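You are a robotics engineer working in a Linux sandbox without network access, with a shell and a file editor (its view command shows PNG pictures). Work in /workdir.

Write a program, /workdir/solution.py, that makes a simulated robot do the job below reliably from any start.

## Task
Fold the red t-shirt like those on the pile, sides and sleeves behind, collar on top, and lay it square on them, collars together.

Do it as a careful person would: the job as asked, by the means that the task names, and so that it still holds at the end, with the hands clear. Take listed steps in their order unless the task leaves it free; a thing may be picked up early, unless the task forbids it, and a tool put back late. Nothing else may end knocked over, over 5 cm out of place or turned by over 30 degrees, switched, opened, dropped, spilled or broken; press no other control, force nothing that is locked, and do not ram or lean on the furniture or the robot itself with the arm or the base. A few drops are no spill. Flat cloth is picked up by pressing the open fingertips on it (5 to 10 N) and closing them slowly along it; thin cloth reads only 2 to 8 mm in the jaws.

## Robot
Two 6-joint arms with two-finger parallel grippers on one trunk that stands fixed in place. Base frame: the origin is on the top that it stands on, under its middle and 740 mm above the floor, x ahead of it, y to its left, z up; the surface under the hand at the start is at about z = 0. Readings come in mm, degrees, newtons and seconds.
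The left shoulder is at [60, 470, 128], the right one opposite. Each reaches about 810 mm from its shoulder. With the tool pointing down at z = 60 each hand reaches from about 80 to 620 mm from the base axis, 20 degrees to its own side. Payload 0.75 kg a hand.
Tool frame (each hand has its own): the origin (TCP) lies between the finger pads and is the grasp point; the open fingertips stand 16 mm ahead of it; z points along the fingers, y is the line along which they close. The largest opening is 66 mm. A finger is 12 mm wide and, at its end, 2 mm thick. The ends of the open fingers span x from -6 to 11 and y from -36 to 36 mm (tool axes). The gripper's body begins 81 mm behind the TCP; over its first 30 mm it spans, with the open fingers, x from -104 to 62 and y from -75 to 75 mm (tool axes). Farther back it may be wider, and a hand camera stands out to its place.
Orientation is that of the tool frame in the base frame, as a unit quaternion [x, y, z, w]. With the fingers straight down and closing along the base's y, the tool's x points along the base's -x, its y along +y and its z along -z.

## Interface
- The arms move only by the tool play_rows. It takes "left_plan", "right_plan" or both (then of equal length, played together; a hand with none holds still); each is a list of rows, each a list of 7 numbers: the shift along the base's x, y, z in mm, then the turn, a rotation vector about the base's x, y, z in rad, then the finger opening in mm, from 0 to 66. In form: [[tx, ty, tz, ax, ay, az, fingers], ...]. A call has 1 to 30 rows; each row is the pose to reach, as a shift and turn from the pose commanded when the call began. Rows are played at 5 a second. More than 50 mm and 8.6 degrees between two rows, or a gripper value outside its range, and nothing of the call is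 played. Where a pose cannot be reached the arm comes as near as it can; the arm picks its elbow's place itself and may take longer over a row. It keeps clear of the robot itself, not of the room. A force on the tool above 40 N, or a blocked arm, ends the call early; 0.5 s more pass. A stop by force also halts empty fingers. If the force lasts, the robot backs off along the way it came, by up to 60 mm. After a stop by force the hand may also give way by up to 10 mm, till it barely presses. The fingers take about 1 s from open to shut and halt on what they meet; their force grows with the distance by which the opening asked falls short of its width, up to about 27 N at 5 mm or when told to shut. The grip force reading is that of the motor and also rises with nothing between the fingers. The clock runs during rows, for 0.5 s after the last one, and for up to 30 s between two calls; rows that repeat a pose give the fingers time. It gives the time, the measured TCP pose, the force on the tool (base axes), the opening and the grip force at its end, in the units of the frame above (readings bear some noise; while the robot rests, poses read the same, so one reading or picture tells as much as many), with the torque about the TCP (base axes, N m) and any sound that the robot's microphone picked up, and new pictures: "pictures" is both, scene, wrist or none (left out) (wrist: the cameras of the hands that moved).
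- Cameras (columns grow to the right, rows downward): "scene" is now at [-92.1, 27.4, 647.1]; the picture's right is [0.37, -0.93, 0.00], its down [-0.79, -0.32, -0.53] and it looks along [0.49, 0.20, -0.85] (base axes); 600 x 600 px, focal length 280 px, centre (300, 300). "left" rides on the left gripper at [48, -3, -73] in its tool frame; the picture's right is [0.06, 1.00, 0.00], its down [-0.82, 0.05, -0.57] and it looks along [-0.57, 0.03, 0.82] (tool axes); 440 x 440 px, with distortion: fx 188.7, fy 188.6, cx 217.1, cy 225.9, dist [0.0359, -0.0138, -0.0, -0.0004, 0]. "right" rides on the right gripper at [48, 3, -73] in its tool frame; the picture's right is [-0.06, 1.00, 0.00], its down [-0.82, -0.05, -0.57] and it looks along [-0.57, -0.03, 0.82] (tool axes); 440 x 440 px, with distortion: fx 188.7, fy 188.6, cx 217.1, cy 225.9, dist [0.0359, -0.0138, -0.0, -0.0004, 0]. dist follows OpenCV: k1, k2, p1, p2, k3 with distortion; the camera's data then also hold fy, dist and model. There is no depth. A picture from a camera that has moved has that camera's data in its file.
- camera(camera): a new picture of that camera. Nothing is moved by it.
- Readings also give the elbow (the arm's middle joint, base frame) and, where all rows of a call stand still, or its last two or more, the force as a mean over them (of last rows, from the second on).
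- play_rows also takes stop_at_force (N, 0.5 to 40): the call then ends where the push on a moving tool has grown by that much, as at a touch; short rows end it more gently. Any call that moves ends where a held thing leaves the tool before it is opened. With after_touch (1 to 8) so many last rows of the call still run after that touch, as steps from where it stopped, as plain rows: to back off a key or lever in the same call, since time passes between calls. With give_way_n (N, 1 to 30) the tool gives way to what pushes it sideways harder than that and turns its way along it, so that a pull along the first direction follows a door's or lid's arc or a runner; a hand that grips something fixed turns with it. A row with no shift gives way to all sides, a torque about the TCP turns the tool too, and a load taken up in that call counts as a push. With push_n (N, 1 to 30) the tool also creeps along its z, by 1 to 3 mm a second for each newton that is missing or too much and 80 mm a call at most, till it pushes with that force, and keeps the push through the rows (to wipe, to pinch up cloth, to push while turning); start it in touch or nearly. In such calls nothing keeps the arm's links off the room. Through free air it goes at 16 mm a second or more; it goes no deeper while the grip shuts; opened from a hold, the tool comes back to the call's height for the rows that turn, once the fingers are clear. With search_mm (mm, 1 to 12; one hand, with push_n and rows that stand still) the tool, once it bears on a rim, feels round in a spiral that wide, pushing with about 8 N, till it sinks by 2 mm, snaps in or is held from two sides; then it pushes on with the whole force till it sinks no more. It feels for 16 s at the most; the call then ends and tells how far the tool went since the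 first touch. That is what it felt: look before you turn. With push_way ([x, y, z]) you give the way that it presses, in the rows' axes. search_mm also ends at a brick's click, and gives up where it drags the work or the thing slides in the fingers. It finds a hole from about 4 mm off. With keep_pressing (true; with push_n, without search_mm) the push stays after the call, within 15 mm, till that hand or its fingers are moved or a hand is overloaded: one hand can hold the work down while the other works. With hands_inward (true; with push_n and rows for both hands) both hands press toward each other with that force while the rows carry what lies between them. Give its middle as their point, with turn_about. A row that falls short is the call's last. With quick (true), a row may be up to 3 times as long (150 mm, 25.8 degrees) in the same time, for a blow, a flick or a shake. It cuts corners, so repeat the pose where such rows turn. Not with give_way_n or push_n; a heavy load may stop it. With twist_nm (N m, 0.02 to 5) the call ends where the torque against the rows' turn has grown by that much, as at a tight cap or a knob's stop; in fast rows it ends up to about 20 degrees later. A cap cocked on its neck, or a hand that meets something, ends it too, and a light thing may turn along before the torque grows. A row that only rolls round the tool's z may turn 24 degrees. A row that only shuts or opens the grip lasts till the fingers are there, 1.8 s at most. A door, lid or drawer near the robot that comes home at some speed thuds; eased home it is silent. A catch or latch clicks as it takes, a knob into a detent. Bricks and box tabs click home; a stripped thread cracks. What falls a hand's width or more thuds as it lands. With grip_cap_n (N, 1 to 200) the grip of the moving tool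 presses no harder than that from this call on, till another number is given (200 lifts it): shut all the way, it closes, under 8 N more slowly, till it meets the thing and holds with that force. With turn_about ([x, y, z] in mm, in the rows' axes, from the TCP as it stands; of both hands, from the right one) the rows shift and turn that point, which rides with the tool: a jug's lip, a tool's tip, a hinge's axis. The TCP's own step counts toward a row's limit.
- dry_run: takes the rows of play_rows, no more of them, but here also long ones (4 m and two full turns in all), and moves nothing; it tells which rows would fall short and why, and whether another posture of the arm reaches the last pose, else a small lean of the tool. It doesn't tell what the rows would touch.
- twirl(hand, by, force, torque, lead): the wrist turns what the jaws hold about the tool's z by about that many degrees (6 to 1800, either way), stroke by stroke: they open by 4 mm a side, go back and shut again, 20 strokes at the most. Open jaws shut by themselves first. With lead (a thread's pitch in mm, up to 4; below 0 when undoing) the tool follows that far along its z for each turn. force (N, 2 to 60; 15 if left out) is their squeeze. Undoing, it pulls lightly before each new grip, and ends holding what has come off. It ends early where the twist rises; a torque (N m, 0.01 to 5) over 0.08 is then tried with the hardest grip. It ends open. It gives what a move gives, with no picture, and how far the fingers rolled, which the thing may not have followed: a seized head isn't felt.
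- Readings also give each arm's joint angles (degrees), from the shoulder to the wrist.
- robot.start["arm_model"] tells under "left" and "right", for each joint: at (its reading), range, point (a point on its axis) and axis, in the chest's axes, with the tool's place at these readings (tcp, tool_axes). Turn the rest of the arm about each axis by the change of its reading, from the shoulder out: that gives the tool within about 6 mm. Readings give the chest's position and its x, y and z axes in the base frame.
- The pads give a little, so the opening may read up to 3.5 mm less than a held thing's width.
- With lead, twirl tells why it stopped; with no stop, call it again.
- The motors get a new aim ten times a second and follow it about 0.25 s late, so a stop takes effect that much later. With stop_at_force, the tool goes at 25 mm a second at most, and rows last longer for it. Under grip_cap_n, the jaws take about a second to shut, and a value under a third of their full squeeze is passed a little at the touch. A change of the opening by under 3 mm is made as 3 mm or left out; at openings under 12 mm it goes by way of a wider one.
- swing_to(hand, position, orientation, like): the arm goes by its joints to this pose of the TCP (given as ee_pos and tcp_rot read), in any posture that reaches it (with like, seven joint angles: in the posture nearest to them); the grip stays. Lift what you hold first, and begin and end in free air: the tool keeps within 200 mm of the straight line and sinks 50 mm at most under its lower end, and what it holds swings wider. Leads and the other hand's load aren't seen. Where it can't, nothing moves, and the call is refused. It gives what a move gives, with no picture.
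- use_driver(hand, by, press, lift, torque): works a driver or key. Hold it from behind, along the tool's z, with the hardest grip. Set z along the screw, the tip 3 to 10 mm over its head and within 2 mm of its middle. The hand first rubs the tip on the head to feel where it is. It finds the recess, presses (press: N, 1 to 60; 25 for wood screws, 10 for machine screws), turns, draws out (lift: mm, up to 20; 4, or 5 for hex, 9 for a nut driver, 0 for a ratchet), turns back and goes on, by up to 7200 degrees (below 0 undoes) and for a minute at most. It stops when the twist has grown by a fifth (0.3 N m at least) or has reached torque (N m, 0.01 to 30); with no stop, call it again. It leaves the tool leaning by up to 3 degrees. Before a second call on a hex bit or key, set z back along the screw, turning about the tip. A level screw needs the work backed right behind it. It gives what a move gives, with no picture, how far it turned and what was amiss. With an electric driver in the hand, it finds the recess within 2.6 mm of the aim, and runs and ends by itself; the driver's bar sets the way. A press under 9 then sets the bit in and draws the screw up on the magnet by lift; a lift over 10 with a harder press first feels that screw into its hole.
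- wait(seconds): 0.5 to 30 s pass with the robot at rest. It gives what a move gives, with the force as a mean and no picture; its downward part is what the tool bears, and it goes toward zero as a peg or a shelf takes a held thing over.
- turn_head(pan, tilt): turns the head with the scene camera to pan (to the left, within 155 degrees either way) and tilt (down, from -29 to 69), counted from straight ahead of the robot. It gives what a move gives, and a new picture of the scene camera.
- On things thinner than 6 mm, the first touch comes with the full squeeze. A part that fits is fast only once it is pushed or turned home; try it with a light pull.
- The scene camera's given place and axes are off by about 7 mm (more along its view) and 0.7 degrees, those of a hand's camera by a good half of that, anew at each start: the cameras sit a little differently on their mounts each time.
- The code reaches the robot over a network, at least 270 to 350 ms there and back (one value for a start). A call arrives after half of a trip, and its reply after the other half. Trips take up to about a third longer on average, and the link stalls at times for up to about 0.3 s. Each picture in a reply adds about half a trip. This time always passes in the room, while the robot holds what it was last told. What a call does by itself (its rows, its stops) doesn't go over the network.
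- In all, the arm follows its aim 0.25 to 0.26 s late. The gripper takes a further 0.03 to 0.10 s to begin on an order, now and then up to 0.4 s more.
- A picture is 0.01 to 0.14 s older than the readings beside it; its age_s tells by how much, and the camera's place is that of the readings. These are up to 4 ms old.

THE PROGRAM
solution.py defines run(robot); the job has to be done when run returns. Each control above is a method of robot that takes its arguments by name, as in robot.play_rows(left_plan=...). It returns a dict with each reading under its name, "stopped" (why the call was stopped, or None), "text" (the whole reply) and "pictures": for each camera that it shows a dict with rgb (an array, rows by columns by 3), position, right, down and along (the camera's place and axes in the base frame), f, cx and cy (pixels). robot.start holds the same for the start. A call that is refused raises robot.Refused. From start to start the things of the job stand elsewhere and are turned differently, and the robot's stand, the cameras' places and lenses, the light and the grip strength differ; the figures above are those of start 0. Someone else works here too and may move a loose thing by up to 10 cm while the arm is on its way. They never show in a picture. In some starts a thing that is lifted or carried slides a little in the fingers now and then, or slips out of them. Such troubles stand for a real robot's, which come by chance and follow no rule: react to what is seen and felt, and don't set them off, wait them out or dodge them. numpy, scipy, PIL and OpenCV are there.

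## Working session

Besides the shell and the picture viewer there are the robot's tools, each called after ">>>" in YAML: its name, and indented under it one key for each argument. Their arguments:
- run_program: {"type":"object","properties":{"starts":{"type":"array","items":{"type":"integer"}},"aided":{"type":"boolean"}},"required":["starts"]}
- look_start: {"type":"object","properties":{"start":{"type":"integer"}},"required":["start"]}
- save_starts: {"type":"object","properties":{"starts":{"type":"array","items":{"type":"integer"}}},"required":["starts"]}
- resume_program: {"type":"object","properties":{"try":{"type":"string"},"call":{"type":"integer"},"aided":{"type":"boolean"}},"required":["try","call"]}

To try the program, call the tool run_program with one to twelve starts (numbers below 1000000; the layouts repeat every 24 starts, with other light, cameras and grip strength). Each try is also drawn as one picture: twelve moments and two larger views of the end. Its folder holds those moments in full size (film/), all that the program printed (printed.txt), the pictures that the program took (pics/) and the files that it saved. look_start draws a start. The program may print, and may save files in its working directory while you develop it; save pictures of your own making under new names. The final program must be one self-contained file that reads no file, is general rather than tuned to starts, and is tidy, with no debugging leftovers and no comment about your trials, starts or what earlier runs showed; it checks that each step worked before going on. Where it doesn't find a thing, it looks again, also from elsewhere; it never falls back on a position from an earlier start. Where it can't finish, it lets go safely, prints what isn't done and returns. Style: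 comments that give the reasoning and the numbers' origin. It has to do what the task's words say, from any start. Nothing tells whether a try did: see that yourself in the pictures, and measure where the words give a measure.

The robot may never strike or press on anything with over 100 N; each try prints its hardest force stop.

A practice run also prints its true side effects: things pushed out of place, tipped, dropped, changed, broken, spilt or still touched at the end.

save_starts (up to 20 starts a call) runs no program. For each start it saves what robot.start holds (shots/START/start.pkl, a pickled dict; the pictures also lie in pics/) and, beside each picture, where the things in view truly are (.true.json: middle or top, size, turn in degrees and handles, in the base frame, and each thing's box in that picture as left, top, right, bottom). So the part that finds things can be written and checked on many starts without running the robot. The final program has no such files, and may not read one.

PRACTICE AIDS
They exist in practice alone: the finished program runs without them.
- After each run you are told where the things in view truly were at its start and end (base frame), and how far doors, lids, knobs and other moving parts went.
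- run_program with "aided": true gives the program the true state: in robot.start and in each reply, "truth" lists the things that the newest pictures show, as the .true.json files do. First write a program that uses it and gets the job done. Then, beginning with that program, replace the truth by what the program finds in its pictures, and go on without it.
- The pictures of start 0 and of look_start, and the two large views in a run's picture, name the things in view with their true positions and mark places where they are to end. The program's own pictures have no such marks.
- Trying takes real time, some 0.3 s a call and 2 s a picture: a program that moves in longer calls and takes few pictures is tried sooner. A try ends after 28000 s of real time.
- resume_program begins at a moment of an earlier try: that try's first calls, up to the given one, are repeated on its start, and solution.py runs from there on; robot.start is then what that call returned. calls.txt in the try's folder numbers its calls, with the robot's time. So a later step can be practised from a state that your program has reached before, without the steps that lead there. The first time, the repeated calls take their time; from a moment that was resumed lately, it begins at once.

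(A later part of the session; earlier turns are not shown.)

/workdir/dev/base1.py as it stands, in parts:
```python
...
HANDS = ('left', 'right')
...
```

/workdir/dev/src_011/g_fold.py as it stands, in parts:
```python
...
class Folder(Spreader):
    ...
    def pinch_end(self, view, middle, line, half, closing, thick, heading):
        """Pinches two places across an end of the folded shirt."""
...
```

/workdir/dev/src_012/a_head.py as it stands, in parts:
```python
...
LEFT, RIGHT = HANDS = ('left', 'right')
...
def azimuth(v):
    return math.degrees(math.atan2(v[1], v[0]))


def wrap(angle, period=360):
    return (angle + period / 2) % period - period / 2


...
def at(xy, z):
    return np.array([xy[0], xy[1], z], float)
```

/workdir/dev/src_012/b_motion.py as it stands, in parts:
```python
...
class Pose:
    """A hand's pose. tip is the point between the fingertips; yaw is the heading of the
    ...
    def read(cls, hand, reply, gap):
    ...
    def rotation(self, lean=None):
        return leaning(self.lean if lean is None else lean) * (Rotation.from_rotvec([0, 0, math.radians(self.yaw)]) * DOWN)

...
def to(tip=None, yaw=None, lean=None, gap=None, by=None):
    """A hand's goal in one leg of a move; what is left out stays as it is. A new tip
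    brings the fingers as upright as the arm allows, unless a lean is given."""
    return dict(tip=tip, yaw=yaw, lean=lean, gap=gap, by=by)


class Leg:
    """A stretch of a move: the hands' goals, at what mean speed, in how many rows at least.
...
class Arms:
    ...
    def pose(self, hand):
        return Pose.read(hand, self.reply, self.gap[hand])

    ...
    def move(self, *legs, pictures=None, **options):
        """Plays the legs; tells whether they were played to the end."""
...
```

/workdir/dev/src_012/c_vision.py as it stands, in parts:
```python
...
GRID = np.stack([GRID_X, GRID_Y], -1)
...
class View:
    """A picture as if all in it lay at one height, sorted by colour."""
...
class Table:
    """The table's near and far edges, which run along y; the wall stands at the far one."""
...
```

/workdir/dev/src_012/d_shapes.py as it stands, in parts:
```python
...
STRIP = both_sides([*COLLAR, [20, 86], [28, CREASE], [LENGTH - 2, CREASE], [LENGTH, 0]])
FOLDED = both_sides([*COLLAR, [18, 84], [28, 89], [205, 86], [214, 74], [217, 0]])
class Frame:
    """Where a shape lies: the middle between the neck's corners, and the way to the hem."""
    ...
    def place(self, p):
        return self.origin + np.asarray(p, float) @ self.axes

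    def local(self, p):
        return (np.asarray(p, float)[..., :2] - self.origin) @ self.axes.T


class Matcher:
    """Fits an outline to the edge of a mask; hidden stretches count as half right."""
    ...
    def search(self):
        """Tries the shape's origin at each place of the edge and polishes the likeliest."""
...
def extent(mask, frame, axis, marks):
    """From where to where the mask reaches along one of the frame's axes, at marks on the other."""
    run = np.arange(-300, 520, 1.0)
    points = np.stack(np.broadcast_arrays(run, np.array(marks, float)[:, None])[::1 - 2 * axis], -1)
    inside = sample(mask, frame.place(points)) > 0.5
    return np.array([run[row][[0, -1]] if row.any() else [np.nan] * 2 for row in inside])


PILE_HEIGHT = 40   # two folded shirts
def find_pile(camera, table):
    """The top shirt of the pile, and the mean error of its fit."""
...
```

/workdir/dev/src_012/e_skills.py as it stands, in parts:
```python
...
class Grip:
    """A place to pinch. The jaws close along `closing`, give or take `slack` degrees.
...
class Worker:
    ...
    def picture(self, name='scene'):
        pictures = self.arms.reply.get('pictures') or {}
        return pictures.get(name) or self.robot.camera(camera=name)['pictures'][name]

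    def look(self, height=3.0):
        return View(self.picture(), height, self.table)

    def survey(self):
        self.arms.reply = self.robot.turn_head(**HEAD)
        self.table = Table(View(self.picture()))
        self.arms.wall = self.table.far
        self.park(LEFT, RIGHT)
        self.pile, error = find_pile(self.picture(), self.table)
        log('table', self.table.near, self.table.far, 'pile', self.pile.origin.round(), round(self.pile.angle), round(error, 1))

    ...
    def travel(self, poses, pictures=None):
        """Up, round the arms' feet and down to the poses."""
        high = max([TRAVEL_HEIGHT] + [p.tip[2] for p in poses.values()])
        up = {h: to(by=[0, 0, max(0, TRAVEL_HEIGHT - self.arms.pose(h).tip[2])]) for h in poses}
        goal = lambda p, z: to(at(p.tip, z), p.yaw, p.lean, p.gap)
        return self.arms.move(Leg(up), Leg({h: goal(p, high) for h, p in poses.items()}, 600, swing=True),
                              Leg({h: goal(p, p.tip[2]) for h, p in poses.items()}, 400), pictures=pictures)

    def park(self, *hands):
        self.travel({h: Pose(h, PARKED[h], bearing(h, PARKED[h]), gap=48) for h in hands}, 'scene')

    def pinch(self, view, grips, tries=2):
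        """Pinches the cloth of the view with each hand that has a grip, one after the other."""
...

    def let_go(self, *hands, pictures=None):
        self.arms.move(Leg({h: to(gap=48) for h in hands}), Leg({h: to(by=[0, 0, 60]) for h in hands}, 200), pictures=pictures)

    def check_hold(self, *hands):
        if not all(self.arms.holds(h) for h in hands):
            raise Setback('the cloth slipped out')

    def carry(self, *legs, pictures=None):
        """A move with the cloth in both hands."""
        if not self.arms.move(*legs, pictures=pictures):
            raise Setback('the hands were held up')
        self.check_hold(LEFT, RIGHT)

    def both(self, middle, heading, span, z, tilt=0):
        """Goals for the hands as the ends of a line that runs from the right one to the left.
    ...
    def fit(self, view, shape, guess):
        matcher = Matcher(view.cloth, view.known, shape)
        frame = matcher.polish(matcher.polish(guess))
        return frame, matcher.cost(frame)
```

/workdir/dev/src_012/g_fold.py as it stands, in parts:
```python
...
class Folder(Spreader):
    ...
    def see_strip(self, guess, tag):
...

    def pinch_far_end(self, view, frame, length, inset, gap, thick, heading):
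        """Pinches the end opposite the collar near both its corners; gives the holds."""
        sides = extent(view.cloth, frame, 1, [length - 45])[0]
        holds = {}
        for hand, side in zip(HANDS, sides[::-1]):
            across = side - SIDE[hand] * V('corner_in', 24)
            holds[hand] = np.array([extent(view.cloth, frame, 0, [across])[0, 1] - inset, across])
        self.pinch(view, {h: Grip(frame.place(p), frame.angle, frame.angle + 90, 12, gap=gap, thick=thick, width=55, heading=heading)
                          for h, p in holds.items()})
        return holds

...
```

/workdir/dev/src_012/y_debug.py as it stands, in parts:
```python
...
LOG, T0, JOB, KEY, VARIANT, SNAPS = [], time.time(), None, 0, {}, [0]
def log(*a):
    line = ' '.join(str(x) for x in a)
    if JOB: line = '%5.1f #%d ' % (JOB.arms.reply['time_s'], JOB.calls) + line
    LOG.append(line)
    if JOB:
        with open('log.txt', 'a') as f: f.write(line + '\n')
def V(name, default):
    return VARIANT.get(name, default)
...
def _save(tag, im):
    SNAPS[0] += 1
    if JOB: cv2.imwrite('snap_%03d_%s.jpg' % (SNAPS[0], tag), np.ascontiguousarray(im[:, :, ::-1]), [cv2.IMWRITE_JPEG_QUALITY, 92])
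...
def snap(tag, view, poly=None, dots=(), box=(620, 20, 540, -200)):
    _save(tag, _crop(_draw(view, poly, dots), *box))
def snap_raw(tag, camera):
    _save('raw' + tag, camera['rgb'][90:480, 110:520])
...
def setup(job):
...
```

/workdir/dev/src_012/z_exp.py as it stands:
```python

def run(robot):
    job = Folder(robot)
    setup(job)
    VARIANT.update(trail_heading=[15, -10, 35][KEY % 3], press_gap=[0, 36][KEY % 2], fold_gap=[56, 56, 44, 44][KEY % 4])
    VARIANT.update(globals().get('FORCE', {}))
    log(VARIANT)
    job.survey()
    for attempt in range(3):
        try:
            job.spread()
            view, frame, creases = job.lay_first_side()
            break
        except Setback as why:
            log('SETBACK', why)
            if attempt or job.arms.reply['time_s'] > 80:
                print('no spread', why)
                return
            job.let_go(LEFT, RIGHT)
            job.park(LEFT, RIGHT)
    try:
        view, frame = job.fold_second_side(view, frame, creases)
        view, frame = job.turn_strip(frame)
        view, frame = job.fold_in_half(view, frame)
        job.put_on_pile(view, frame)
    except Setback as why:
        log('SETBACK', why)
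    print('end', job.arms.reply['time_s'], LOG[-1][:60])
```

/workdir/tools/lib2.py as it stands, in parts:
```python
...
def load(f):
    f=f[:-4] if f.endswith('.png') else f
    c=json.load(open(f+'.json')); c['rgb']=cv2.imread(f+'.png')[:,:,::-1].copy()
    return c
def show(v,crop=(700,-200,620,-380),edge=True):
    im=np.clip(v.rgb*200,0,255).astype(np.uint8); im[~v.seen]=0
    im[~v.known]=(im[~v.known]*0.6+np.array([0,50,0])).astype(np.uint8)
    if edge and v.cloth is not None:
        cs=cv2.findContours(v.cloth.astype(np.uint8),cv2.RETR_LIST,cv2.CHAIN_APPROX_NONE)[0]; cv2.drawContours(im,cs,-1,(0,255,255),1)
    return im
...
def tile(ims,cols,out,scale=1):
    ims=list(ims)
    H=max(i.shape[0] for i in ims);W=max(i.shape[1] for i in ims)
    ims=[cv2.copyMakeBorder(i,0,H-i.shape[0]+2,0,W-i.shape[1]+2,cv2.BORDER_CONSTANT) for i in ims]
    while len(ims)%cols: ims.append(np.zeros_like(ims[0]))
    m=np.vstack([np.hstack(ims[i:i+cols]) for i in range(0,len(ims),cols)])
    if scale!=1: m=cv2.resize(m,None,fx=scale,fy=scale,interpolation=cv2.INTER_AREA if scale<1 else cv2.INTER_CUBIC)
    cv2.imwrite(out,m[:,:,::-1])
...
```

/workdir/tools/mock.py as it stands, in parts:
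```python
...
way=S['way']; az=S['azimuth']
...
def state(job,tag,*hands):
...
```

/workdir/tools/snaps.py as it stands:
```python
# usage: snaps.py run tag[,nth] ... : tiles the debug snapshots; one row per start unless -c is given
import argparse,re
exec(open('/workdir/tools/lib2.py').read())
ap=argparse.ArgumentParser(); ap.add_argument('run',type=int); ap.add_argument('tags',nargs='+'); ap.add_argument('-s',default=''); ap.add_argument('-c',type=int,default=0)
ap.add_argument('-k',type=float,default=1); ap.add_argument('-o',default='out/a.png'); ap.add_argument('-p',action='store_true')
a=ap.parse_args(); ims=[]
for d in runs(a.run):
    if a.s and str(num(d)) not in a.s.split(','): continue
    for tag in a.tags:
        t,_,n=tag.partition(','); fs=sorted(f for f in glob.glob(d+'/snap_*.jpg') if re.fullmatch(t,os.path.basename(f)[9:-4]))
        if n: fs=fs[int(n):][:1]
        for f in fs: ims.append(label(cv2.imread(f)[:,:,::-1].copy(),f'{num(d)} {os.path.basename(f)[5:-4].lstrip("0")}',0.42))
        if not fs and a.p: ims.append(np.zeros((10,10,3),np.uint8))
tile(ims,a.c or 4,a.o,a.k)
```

```bash
cd /workdir && python3 - <<'E'
p='src/e_skills.py'; s=open(p).read()
old=s[s.index("    def let_go(self"):s.index("    def check_hold")]
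new='''    def let_go(self, *hands, pictures=None):
        """A leaning hand opens without its lower finger sinking, and draws back along
        the fingers, so that it does not scoop the cloth up again."""
        gap = V('release_gap', 36)
        turns = {h: self.arms.pose(h).rotation() for h in hands}
        self.arms.move(Leg({h: to(by=[0, 0, gap / 2 * abs(turn.apply([0, 1, 0])[2])], gap=gap) for h, turn in turns.items()}),
                       Leg({h: to(by=turn.apply([0, 0, -55])) for h, turn in turns.items()}, 160), pictures=pictures)

'''
s=s.replace(old,new); open(p,'w').write(s)
p='src/g_fold.py'; s=open(p).read()
old=s[s.index("    def pinch_far_end"):]
new='''    def pinch_end(self, view, frame, end, bite, gap, thick, heading):
        """Pinches an end (0: the collar's, 1: the other) near both its corners, with the inner
        fingertips `bite` inside its edge. Gives the place midway between these."""
        outward = 2 * end - 1
        rough = extent(view.cloth, frame, 0, [0])[0, end]
        sides = extent(view.cloth, frame, 1, [rough - outward * 45])[0]
        across = sides[::-1] - V('corner_in', 24) * np.array([1, -1])
        down = extent(view.cloth, frame, 0, across)[:, end].mean() - outward * bite
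        spots = [frame.place([down + outward * gap / 2, a]) for a in across]
        self.pinch(view, {h: Grip(spot, frame.angle, frame.angle + 90, 12, gap=gap, thick=thick, width=55, heading=heading)
                          for h, spot in zip(HANDS, spots)})
        return down, across.mean()

    def fold_in_half(self, view, frame):
        """Lays the hem on the shoulders."""
        heading = frame.angle + 90
        bite = V('hem_bite', 30)
        down, across = self.pinch_end(view, frame, 1, bite, 40, 12, heading)
        span = self.span() + V('hem_taut', 4)
        last = V('hem_at', 14) + bite
        tilt = V('half_lean', 40)
        leg = lambda part, z, t, speed=180: Leg(self.both(frame.place([down + part * (last - down), across * (1 - part)]), heading, span, z, t * tilt), speed)
        self.carry(leg(0.04, 50, 0, 120), leg(0.2, 125, 0.1), leg(0.45, 165, 0.4), leg(0.7, 145, 0.7), leg(0.88, 90, 0.9))
        self.carry(leg(0.97, 48, 1, 120), leg(1, V('half_z', 26), 1, 60))
        state(self, 'halved', LEFT, RIGHT)
        self.let_go(LEFT, RIGHT)
        self.park(LEFT, RIGHT)
        view = self.look(15)
        found, error = self.fit(view, FOLDED, frame)
        log('package', found.origin.round(), round(found.angle), 'from', frame.origin.round(), round(error, 1),
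            np.diff(extent(view.cloth, found, 1, [40, 110, 180])).T[0], extent(view.cloth, frame, 0, [-60, 0, 60]).T.tolist())
        c = found.place([108, 0])
        snap('package', view, found.place(FOLDED), box=(c[0] + 180, c[0] - 180, c[1] + 180, c[1] - 180))
        state(self, 'package')
        return view, Frame(frame.origin + frame.local(found.origin)[1] * frame.axes[1], found.angle)

    def put_on_pile(self, view, frame):
        """Lifted by one end and laid down the other way, the shirt turns over."""
        pile, error = find_pile(self.picture(), self.table)
        if pile and error < 3:
            self.pile = pile
        final = wrap(self.pile.angle + 180) + 90
        end = V('end', 0)
        outward = 2 * end - 1
        ends = extent(view.cloth, frame, 0, [-56, 56]).mean(0)
        middle = extent(view.cloth, frame, 1, [60, 110, 160]).mean()
        down, across = self.pinch_end(view, frame, end, V('bite', 34), V('fold_gap', 48), 30, final)
        span = self.span() + V('taut', 4)
        hang = abs(ends[1 - end] - down)
        last = down - ends.mean() + FOLDED[:, 0].max() / 2
        first = last - outward * (hang + V('drag', 6))
        over = lambda part, z, tilt=0: self.both(self.pile.place([first + part * (last - first), middle - across]), final, span, PILE_HEIGHT + z, outward * tilt)
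        here = lambda back, z: self.both(frame.place([down - outward * back, across]), frame.angle + 90, span, z)
        self.carry(Leg(here(15, 70), 120), Leg(here(90, hang + 20), 160), Leg(here(90, hang + 105), 160),
                   Leg(over(0, hang + 65), 150, taut=True, ease=True), Leg(over(0, hang + 35), 60), pictures='both')
        state(self, 'lifted', LEFT, RIGHT)
        snap_raw('lifted', self.picture())
        tilt = V('final_lean', 35)
        self.carry(Leg(over(0, hang + 5), 60), Leg(over(0.3, 0.82 * hang, 0.3 * tilt), 110), Leg(over(0.62, 0.56 * hang, 0.7 * tilt), 130),
                   Leg(over(0.85, 0.34 * hang, tilt), 130))
        self.carry(Leg(over(0.96, 38, tilt), 100), Leg(over(1, V('final_z', 18), tilt), 60), pictures='both')
        state(self, 'placed %.0f %.0f' % (hang, last), LEFT, RIGHT)
        snap_raw('placed', self.picture())
        log('leans', [self.arms.pose(h).lean.round() for h in HANDS])
        self.let_go(LEFT, RIGHT)
        self.park(LEFT, RIGHT)
        view = self.look(PILE_HEIGHT + 15)
        log('final', extent(view.cloth, self.pile, 1, [40, 110, 180]).T.tolist(), extent(view.cloth, self.pile, 0, [-55, 0, 55]).T.tolist())
        c = self.pile.place([108, 0])
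        snap('final', view, self.pile.place(FOLDED), box=(c[0] + 180, c[0] - 180, c[1] + 180, c[1] - 180))
        snap_raw('final', self.picture())
        state(self, 'end')
        side = self.pile.place([108, 230])
        self.travel({RIGHT: Pose(RIGHT, at(self.pile.place([108, 60]), 170), self.pile.angle + 270 - 360 * (self.pile.angle > 0), gap=66)}, 'wrist')
        _save('wristfinal', self.picture(RIGHT)['rgb'])
'''
s=s.replace(old,new); open(p,'w').write(s)
open('src/z_res.py','w').write('''

def run(robot):
    job = Folder(robot)
    setup(job)
    job.survey()
    VARIANT.update(end=0)
    VARIANT.update(globals().get('FORCE', {}))
    log(VARIANT)
    view = job.look(8)
    matcher = Matcher(view.cloth, view.known, STRIP)
    points = GRID[view.cloth]
    axis = azimuth(np.linalg.eigh(np.cov(points.T))[1][:, 1]); axis = wrap(axis, 180)
    frame = Frame(points.mean(0) - 228 * way(axis), axis)
    try:
        view, frame = job.see_strip(frame, 'turned')
        view, frame = job.fold_in_half(view, frame)
        job.put_on_pile(view, frame)
    except Setback as why:
        log('SETBACK', why)
    print('end', [l[:130] for l in LOG if ' final ' in l or 'SETB' in l])
''')
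E
tools/build.sh && for a in "520 0 -216 -18" "620 26 -241 3" "620 70 -214 2" "620 104 -200 21" "670 255 -141 -9" "670 243 -93 -23"; do echo "== $a"; timeout 250 python3 tools/mock.py $a 2>&1 | grep -E '!!|no poses|SETBACK|Error|^end|leans' | cut -c1-170 | head -12; done; grep ' turned \[' runs/012_start*/log.txt | cut -c1-50; sed -n 34,37p runs/012_start10/calls.txt | cut -c1-100
```

```text
built
== 520 0 -216 -18
end 115.19999999999999 115.2 #44 SETBACK the hands cannot reach the cloth
105.0 #40    !! left joints [ -93.  -27.  147.   36.   41. -172.] (-1, 14, {'left': [123.0, 213.0, 103.0], 'right': [88.0, 72.0, 123.0]})
108.9 #41    !! left joints [ -93.  -27.  150.   34.   37. -172.] (-1, 0, {'left': [114.0, 218.0, 90.0], 'right': [69.0, 81.0, 105.0]})
108.9 #41    !! left joints [ -93.  -27.  153.   33.   32. -172.] (-1, 1, {'left': [105.0, 222.0, 76.0], 'right': [60.0, 85.0, 91.0]})
115.2 #44 no poses {'left': ([65.0, 229.0], -24, 6, 356, [-126, -120, -114, -108, -102, 54, 60, 66, 72, 78]), 'right': ([13.0, 112.0], -24, 6, 230, [])}
115.2 #44 SETBACK the hands cannot reach the cloth
== 620 26 -241 3
end 144.1 142.0 #53 end real 5
137.2 #51 leans [array([-34., -26.]), array([-42.,  15.])]
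== 620 70 -214 2
end 142.89999999999998 140.8 #53 end real 5
136.2 #51 leans [array([-34., -25.]), array([-36.,  23.])]
== 620 104 -200 21
end 117.6 117.6 #44 SETBACK the hands cannot reach the cloth
117.6 #44 no poses {'left': ([94.0, 177.0], -11, 33, 270, [-113, -107, -101, -95, -89, 67, 73, 79]), 'right': ([69.0, 53.0], -11, 33, 159, [67])}
117.6 #44 SETBACK the hands cannot reach the cloth
== 670 255 -141 -9
end 143.99999999999997 141.9 #54 end real 5
112.4 #42    !! left joints [ -79.  -16.  146.   23.   27. -172.] (-1, 2, {'left': [151.0, 196.0, 62.0], 'right': [124.0, 54.0, 77.0]})
112.4 #42    !! left joints [ -78.  -16.  149.   23.   22. -172.] (-1, 3, {'left': [148.0, 198.0, 55.0], 'right': [115.0, 57.0, 63.0]})
112.4 #42    !! left joints [ -77.  -16.  152.   24.   16. -173.] (-1, 4, {'left': [145.0, 200.0, 47.0], 'right': [114.0, 59.0, 56.0]})
112.4 #42    !! hands (-4, 4, {'left': [145.0, 200.0, 47.0], 'right': [110.0, 63.0, 49.0]})
114.5 #43    !! left wrist near straight (np.float64(11.849661496212352), 0, {'left': [142.0, 201.0, 45.0], 'right': [106.0, 65.0, 41.0]})
114.5 #43    !! hands (-5, 0, {'left': [142.0, 201.0, 45.0], 'right': [106.0, 65.0, 46.0]})
137.5 #52 leans [array([-16., -23.]), array([-35.,   6.])]
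== 670 243 -93 -23
end 142.29999999999998 140.4 #53 end real 5
 76.6 #27    !! left wrist near straight (np.float64(9.619291901216418), 1, {'left': [302.0, 368.0, 43.0], 'right': [293.0, 52.0, 39.0]})
107.2 #40    !! left joints [ -81.  -28.  147.   33.   43. -172.] (-1, 14, {'left': [172.0, 240.0, 104.0], 'right': [144.0, 97.0, 122.0]})
111.1 #41    !! left joints [ -81.  -29.  157.   28.   30. -173.] (-1, 2, {'left': [143.0, 252.0, 62.0], 'right': [104.0, 111.0, 76.0]})
136.2 #51 leans [array([-17., -17.]), array([-30.,  18.])]
runs/012_start10/log.txt:120.8 #36 turned [71. 18.
runs/012_start16/log.txt:134.3 #42 turned [ 61. 14
runs/012_start3/log.txt:124.1 #36 turned [96. 84.]
runs/012_start4/log.txt:143.5 #41 turned [62.  7.]
runs/012_start6/log.txt:129.6 #36 turned [ 61. 189
runs/012_start7/log.txt:121.4 #36 turned [ 58. -13
runs/012_start8/log.txt:118.6 #36 turned [ 71. 122
34 116.5 s play_rows
35 118.0 s play_rows
36 120.8 s play_rows
37 123.5 s play_rows
```

```bash
cd /workdir && tools/build.sh src/z_res.py; cat tools/build.sh; tail -22 solution.py | head -8
```

```text
built
#!/bin/bash
cd /workdir; cat src/[a-y]_*.py src/${1:-z_exp.py} > solution.py; python3 -m py_compile solution.py && echo built
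    cut = lambda im, c: cv2.getRectSubPix(im, (110, 110), tuple(float(v) for v in to_cell(c)))
    c = grip.spot + (0 if shift is None else shift)
    _save('pinch' + pose.hand[0], np.vstack([cut(_draw(view, dots=ends(grip.spot)), grip.spot), cut(_draw(close, dots=ends(c)), c)]))
class Counted:
    def __init__(s, robot, job): s.robot, s.job, s.start, s.Refused = robot, job, robot.start, robot.Refused
    def __getattr__(s, name):
        def call(**kw):
            r = getattr(s.robot, name)(**kw); s.job.calls += 1
cat: src/src/z_res.py: No such file or directory
```

```bash
cd /workdir && tools/build.sh z_res.py; tail -5 solution.py
```

```text
built
        view, frame = job.fold_in_half(view, frame)
        job.put_on_pile(view, frame)
    except Setback as why:
        log('SETBACK', why)
    print('end', [l[:130] for l in LOG if ' final ' in l or 'SETB' in l])
```

>>> resume_program:
  try: "012_start10"
  call: 36
  aided: true

```text
start 10: the program ran to its end; ended at 182 s after 20 calls; force stops 0; side effects: child tee is still touched; picture: runs/013_start10/film.png
truly, at the start (base frame, mm): red t-shirt middle [144.0, 50.0, 32.0], its own corners (two of the hem, then the upper outer ends) [[98.0, 50.0, 2.0], [144.0, 36.0, 1.0], [198.0, -26.0, 1.0], [128.0, 157.0, 4.0]], the middle of its top edge [194.0, 79.0, 2.0], 21% lying open; softener bottle middle [550.0, -560.0, 125.0], turned -98.0 degrees; laundry soap middle [560.0, -450.0, 18.0], turned -78.0 degrees; folded blue t-shirt middle [70.0, -214.0, 31.0], turned -88.0 degrees
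truly, at the end (base frame, mm): red t-shirt middle [64.0, -170.0, 51.0], its own corners (two of the hem, then the upper outer ends) [[136.0, -135.0, 81.0], [160.0, -265.0, 64.0], [112.0, -126.0, 47.0], [2.0, -132.0, 61.0]], the middle of its top edge [71.0, -56.0, 2.0], 31% lying open; folded blue t-shirt middle [70.0, -214.0, 31.0], turned -88.0 degrees; folded green t-shirt middle [70.0, -222.0, 10.0], turned -91.0 degrees; plastic bowl middle [490.0, 600.0, 48.0], turned -90.0 degrees
end ['179.0 #19 final [[-152.0, -161.0, -162.0], [87.0, 96.0, 45.0]] [[15.0, 10.0, 4.0], [197.0, 191.0, 177.0]]']
```

```bash
ls /workdir/runs | tail -2
```

```text
012_start9
013_start10
```

```bash
cd /workdir && python3 tools/snaps.py 13 'package|pinch.|raw.*|final|wristfinal' -c 5 -k 0.75;  sed 's/ F\[[^]]*\]//g; s/guess \[[^]]*\]//; s/  */ /g' runs/013_start10/log.txt | cut -c1-200 | tail -14
```

```text
131.3 #5 pinch right [500. -60.] closing -1 yaw 77 [ 5. 20.] shift [14. 0.]
135.7 #6 pinched real 875 r [501. -56. 3.] w3.6/27.0
141.7 #8 halved real 929 l [118. 90. 25.] w2.9/27.7 r [114. -56. 22.] w3.4/26.8 [[101, 73, 29], [124, -34, 35], [192, 72, 11], [208, -33, 18]] [102.0, 33.0, 2.0] 39.0
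145.6 #10 package [87. 26.] 0 from [70. 18.] 4.6 [195. 193. 185.] [[26.0, 29.0, 16.0], [235.0, 234.0, 229.0]]
145.6 #10 package real 949 [[88, 78, 5], [99, -28, 7], [193, 72, 11], [209, -32, 18]] [102.0, 33.0, 2.0] 39.0
148.6 #11 pinch left [101. 88.] closing 0 yaw -90 [ 0. -14.] shift [2. 8.]
156.8 #12 pinched real 1033 l [105. 87. 9.] w3.2/11.8
156.8 #13 pinch right [102. -55.] closing 0 yaw 90 [-0. 28.] shift [3. 1.]
161.9 #14 pinched real 1094 r [104. -50. 8.] w4.3/27.3
168.3 #15 lifted real 1159 l [ -50. -148. 241.] w2.7/10.2 r [ -44. -292. 249.] w4.1/26.4 [[-85, -134, 238], [-58, -292, 255], [110, -127, 51], [-3, -133, 60]] [71.0, -56.0, 2.0] 276.0
174.1 #17 placed 177 38 real 1215 l [ 129. -141. 59.] w2.7/9.7 r [ 137. -282. 60.] w4.1/27.5 [[130, -135, 69], [135, -273, 75], [111, -127, 46], [-1, -134, 62]] [71.0, -56.0, 2.0] 100.0
174.1 #17 leans [array([-34., -25.]), array([-37., 22.])]
179.0 #19 final [[-152.0, -161.0, -162.0], [87.0, 96.0, 45.0]] [[15.0, 10.0, 4.0], [197.0, 191.0, 177.0]]
179.0 #19 end real 1264 [[136, -135, 81], [160, -265, 64], [112, -126, 47], [2, -132, 61]] [71.0, -56.0, 2.0] 101.0
```

View /workdir/out/a.png

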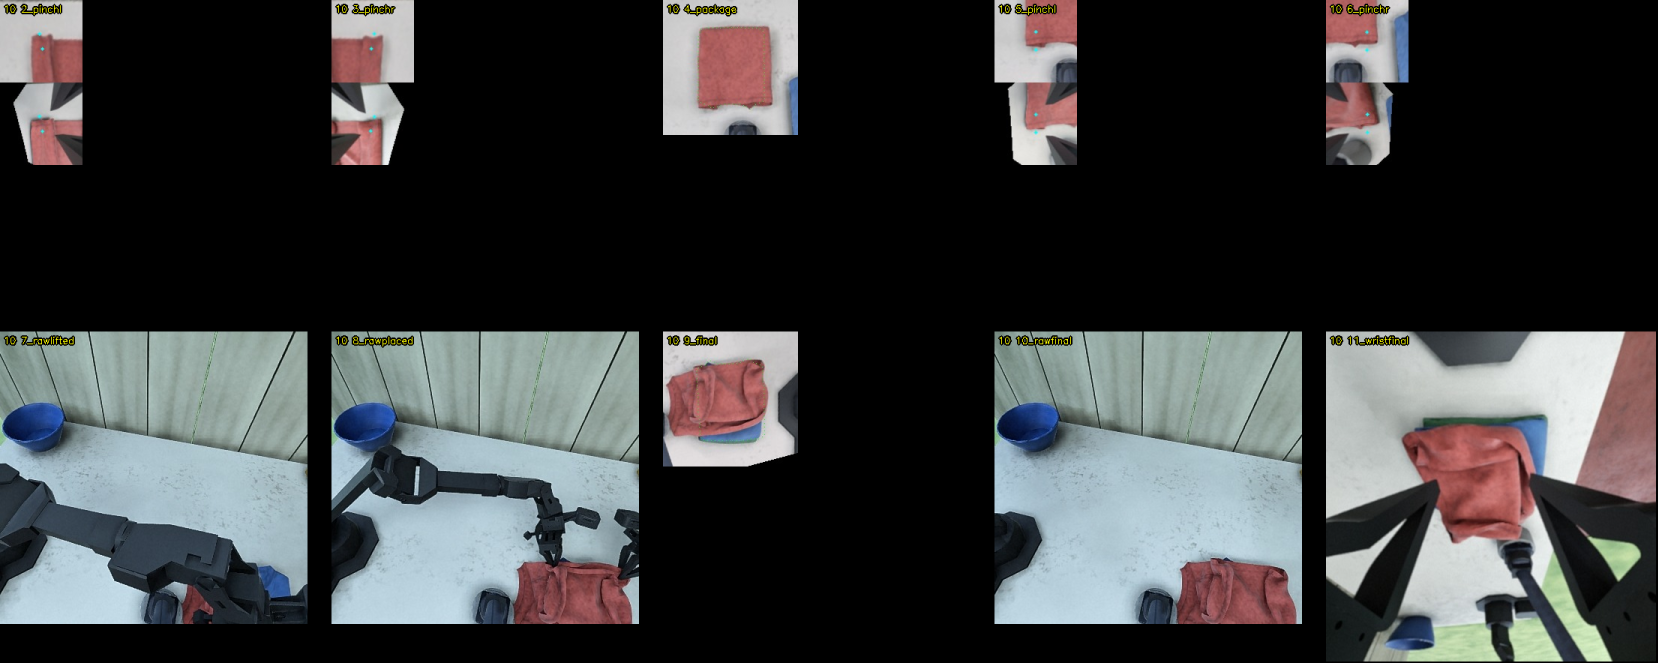

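```bash
cd /workdir && python3 - <<'E'
import re,numpy as np,json
for s in (3,6,7,8,10,16):
    L=open(f'runs/012_start{s}/log.txt').read().split('\n')
    print('==',s,[l[l.index('sides'):] for l in L if ' sides ' in l][0][:110].replace('.0',''))
    for tag in ('strip','turned','package','lifted','over','placed','end'):
        l=[l for l in L if re.search(rf'#\d+ {tag} real',l)][-1]
        m=re.search(r'(\[\[.*\]\]) (\[.*\]) ',l); C=np.array(json.loads(m[1])); N=np.array(json.loads(m[2]))
        print('  %-8s hem corners apart %3d  z %s neck z %d'%(tag,np.linalg.norm(C[0]-C[1]),C[:2,2],N[2]),end=';' if tag in('strip','package','over') else '\n')
E
```

```text
== 3 sides [[-80, -85, -86, -90, -95], [85, 86, 86, 89, 92]] wanted [86, 83]
  strip    hem corners apart  80  z [16 19] neck z 2;  turned   hem corners apart  82  z [15 18] neck z 2
  package  hem corners apart  89  z [5 7] neck z 2;  lifted   hem corners apart 117  z [88 91] neck z 68
  over     hem corners apart 120  z [74 73] neck z 53;  placed   hem corners apart 134  z [46 45] neck z 43
  end      hem corners apart 134  z [46 45] neck z 43
== 6 sides [[-82, -81, -84, -86, -88], [81, 83, 88, 87, 93]] wanted [86, 84]
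  strip    hem corners apart  81  z [11 18] neck z 2;  turned   hem corners apart  84  z [11 18] neck z 2
  package  hem corners apart  74  z [ 3 10] neck z 2;  lifted   hem corners apart 110  z [97 96] neck z 80
  over     hem corners apart 114  z [77 74] neck z 60;  placed   hem corners apart 183  z [51 28] neck z 45
  end      hem corners apart 182  z [50 27] neck z 43
== 7 sides [[-58, -63, -68, -75, -80], [101, 102, 103, 109, 98]] wanted [101, 90]
  strip    hem corners apart 119  z [23 15] neck z 2;  turned   hem corners apart  98  z [18 17] neck z 2
  package  hem corners apart  88  z [7 4] neck z 2;  lifted   hem corners apart 109  z [100  89] neck z 90
  over     hem corners apart 118  z [83 65] neck z 71;  placed   hem corners apart 127  z [46 44] neck z 43
  end      hem corners apart 126  z [45 43] neck z 43
== 8 sides [[-85, -86, -88, -87, -88], [83, 85, 88, 90, 95]] wanted [84, 85]
  strip    hem corners apart  62  z [15 17] neck z 2;  turned   hem corners apart  60  z [15 17] neck z 2
  package  hem corners apart  62  z [2 8] neck z 2;  lifted   hem corners apart  82  z [85 92] neck z 85
  over     hem corners apart  84  z [68 75] neck z 67;  placed   hem corners apart 100  z [51 45] neck z 43
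  end      hem corners apart 100  z [50 45] neck z 43
== 10 sides [[-67, -71, -75, -78, -80], [105, 104, 106, 107, 107]] wanted [98, 90]
  strip    hem corners apart  91  z [15 16] neck z 2;  turned   hem corners apart  93  z [15 16] neck z 2
  package  hem corners apart 102  z [6 8] neck z 2;  lifted   hem corners apart 167  z [ 80 105] neck z 81
  over     hem corners apart 166  z [62 77] neck z 60;  placed   hem corners apart 192  z [49  9] neck z 43
  end      hem corners apart 191  z [48  9] neck z 43
== 16 sides [[-68, -72, -73, -75, -79], [108, 108, 103, 108, 106]] wanted [101, 93]
  strip    hem corners apart  85  z [23 12] neck z 2;  turned   hem corners apart  82  z [19 12] neck z 2
  package  hem corners apart  86  z [34 10] neck z 2;  lifted   hem corners apart 160  z [85 83] neck z 97
  over     hem corners apart 163  z [57 53] neck z 69;  placed   hem corners apart 214  z [ 4 46] neck z 44
  end      hem corners apart 213  z [ 4 44] neck z 43
```

```bash
cd /workdir && python3 - <<'E'
exec(open('tools/lib2.py').read())
st=pickle.load(open('shots/2/start.pkl','rb')); c=st['pictures']['scene']
print({k:(np.round(v,2).tolist() if k!='rgb' and not isinstance(v,(str,type(None))) else None) for k,v in c.items()}, [k for k in st if 'head' in k])
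v=View(c); T=Table(v); print(T.near,T.far); v=View(c,3,T); print(find_pile(c,T)[1], find_pile(c,T)[0] and find_pile(c,T)[0].origin)
tile([c['rgb'],show(v)],2,'out/a.png')
odd=[]
for n in sorted(map(int,os.listdir('shots'))):
    s=pickle.load(open(f'shots/{n}/start.pkl','rb')); p=s['pictures']['scene']
    odd.append((n,np.round(p['position']).astype(int).tolist(),round(p['f']),p['rgb'].shape[0]))
print([o for o in odd if abs(o[1][2]-647)>40 or o[3]!=600]); print(sorted(o[2] for o in odd))
E
```

```text
{'position': [-4103.8, 3.3, 1366.1], 'right': [-0.52, -0.86, 0.0], 'down': [-0.27, 0.16, -0.95], 'along': [0.81, -0.49, -0.32], 'f': 342.3, 'cx': 300.0, 'cy': 300.0, 'age_s': 0.06, 'rgb': None} []
-218.0 536.0
6.057866096496582 [471.5434155  769.58902914]
[(2, [-4104, 3, 1366], 342, 600)]
[227, 228, 229, 229, 234, 239, 239, 241, 242, 243, 248, 248, 249, 251, 252, 253, 255, 260, 261, 267, 270, 271, 271, 277, 278, 278, 278, 280, 280, 282, 283, 286, 290, 290, 291, 298, 303, 304, 305, 306, 308, 309, 342]
```

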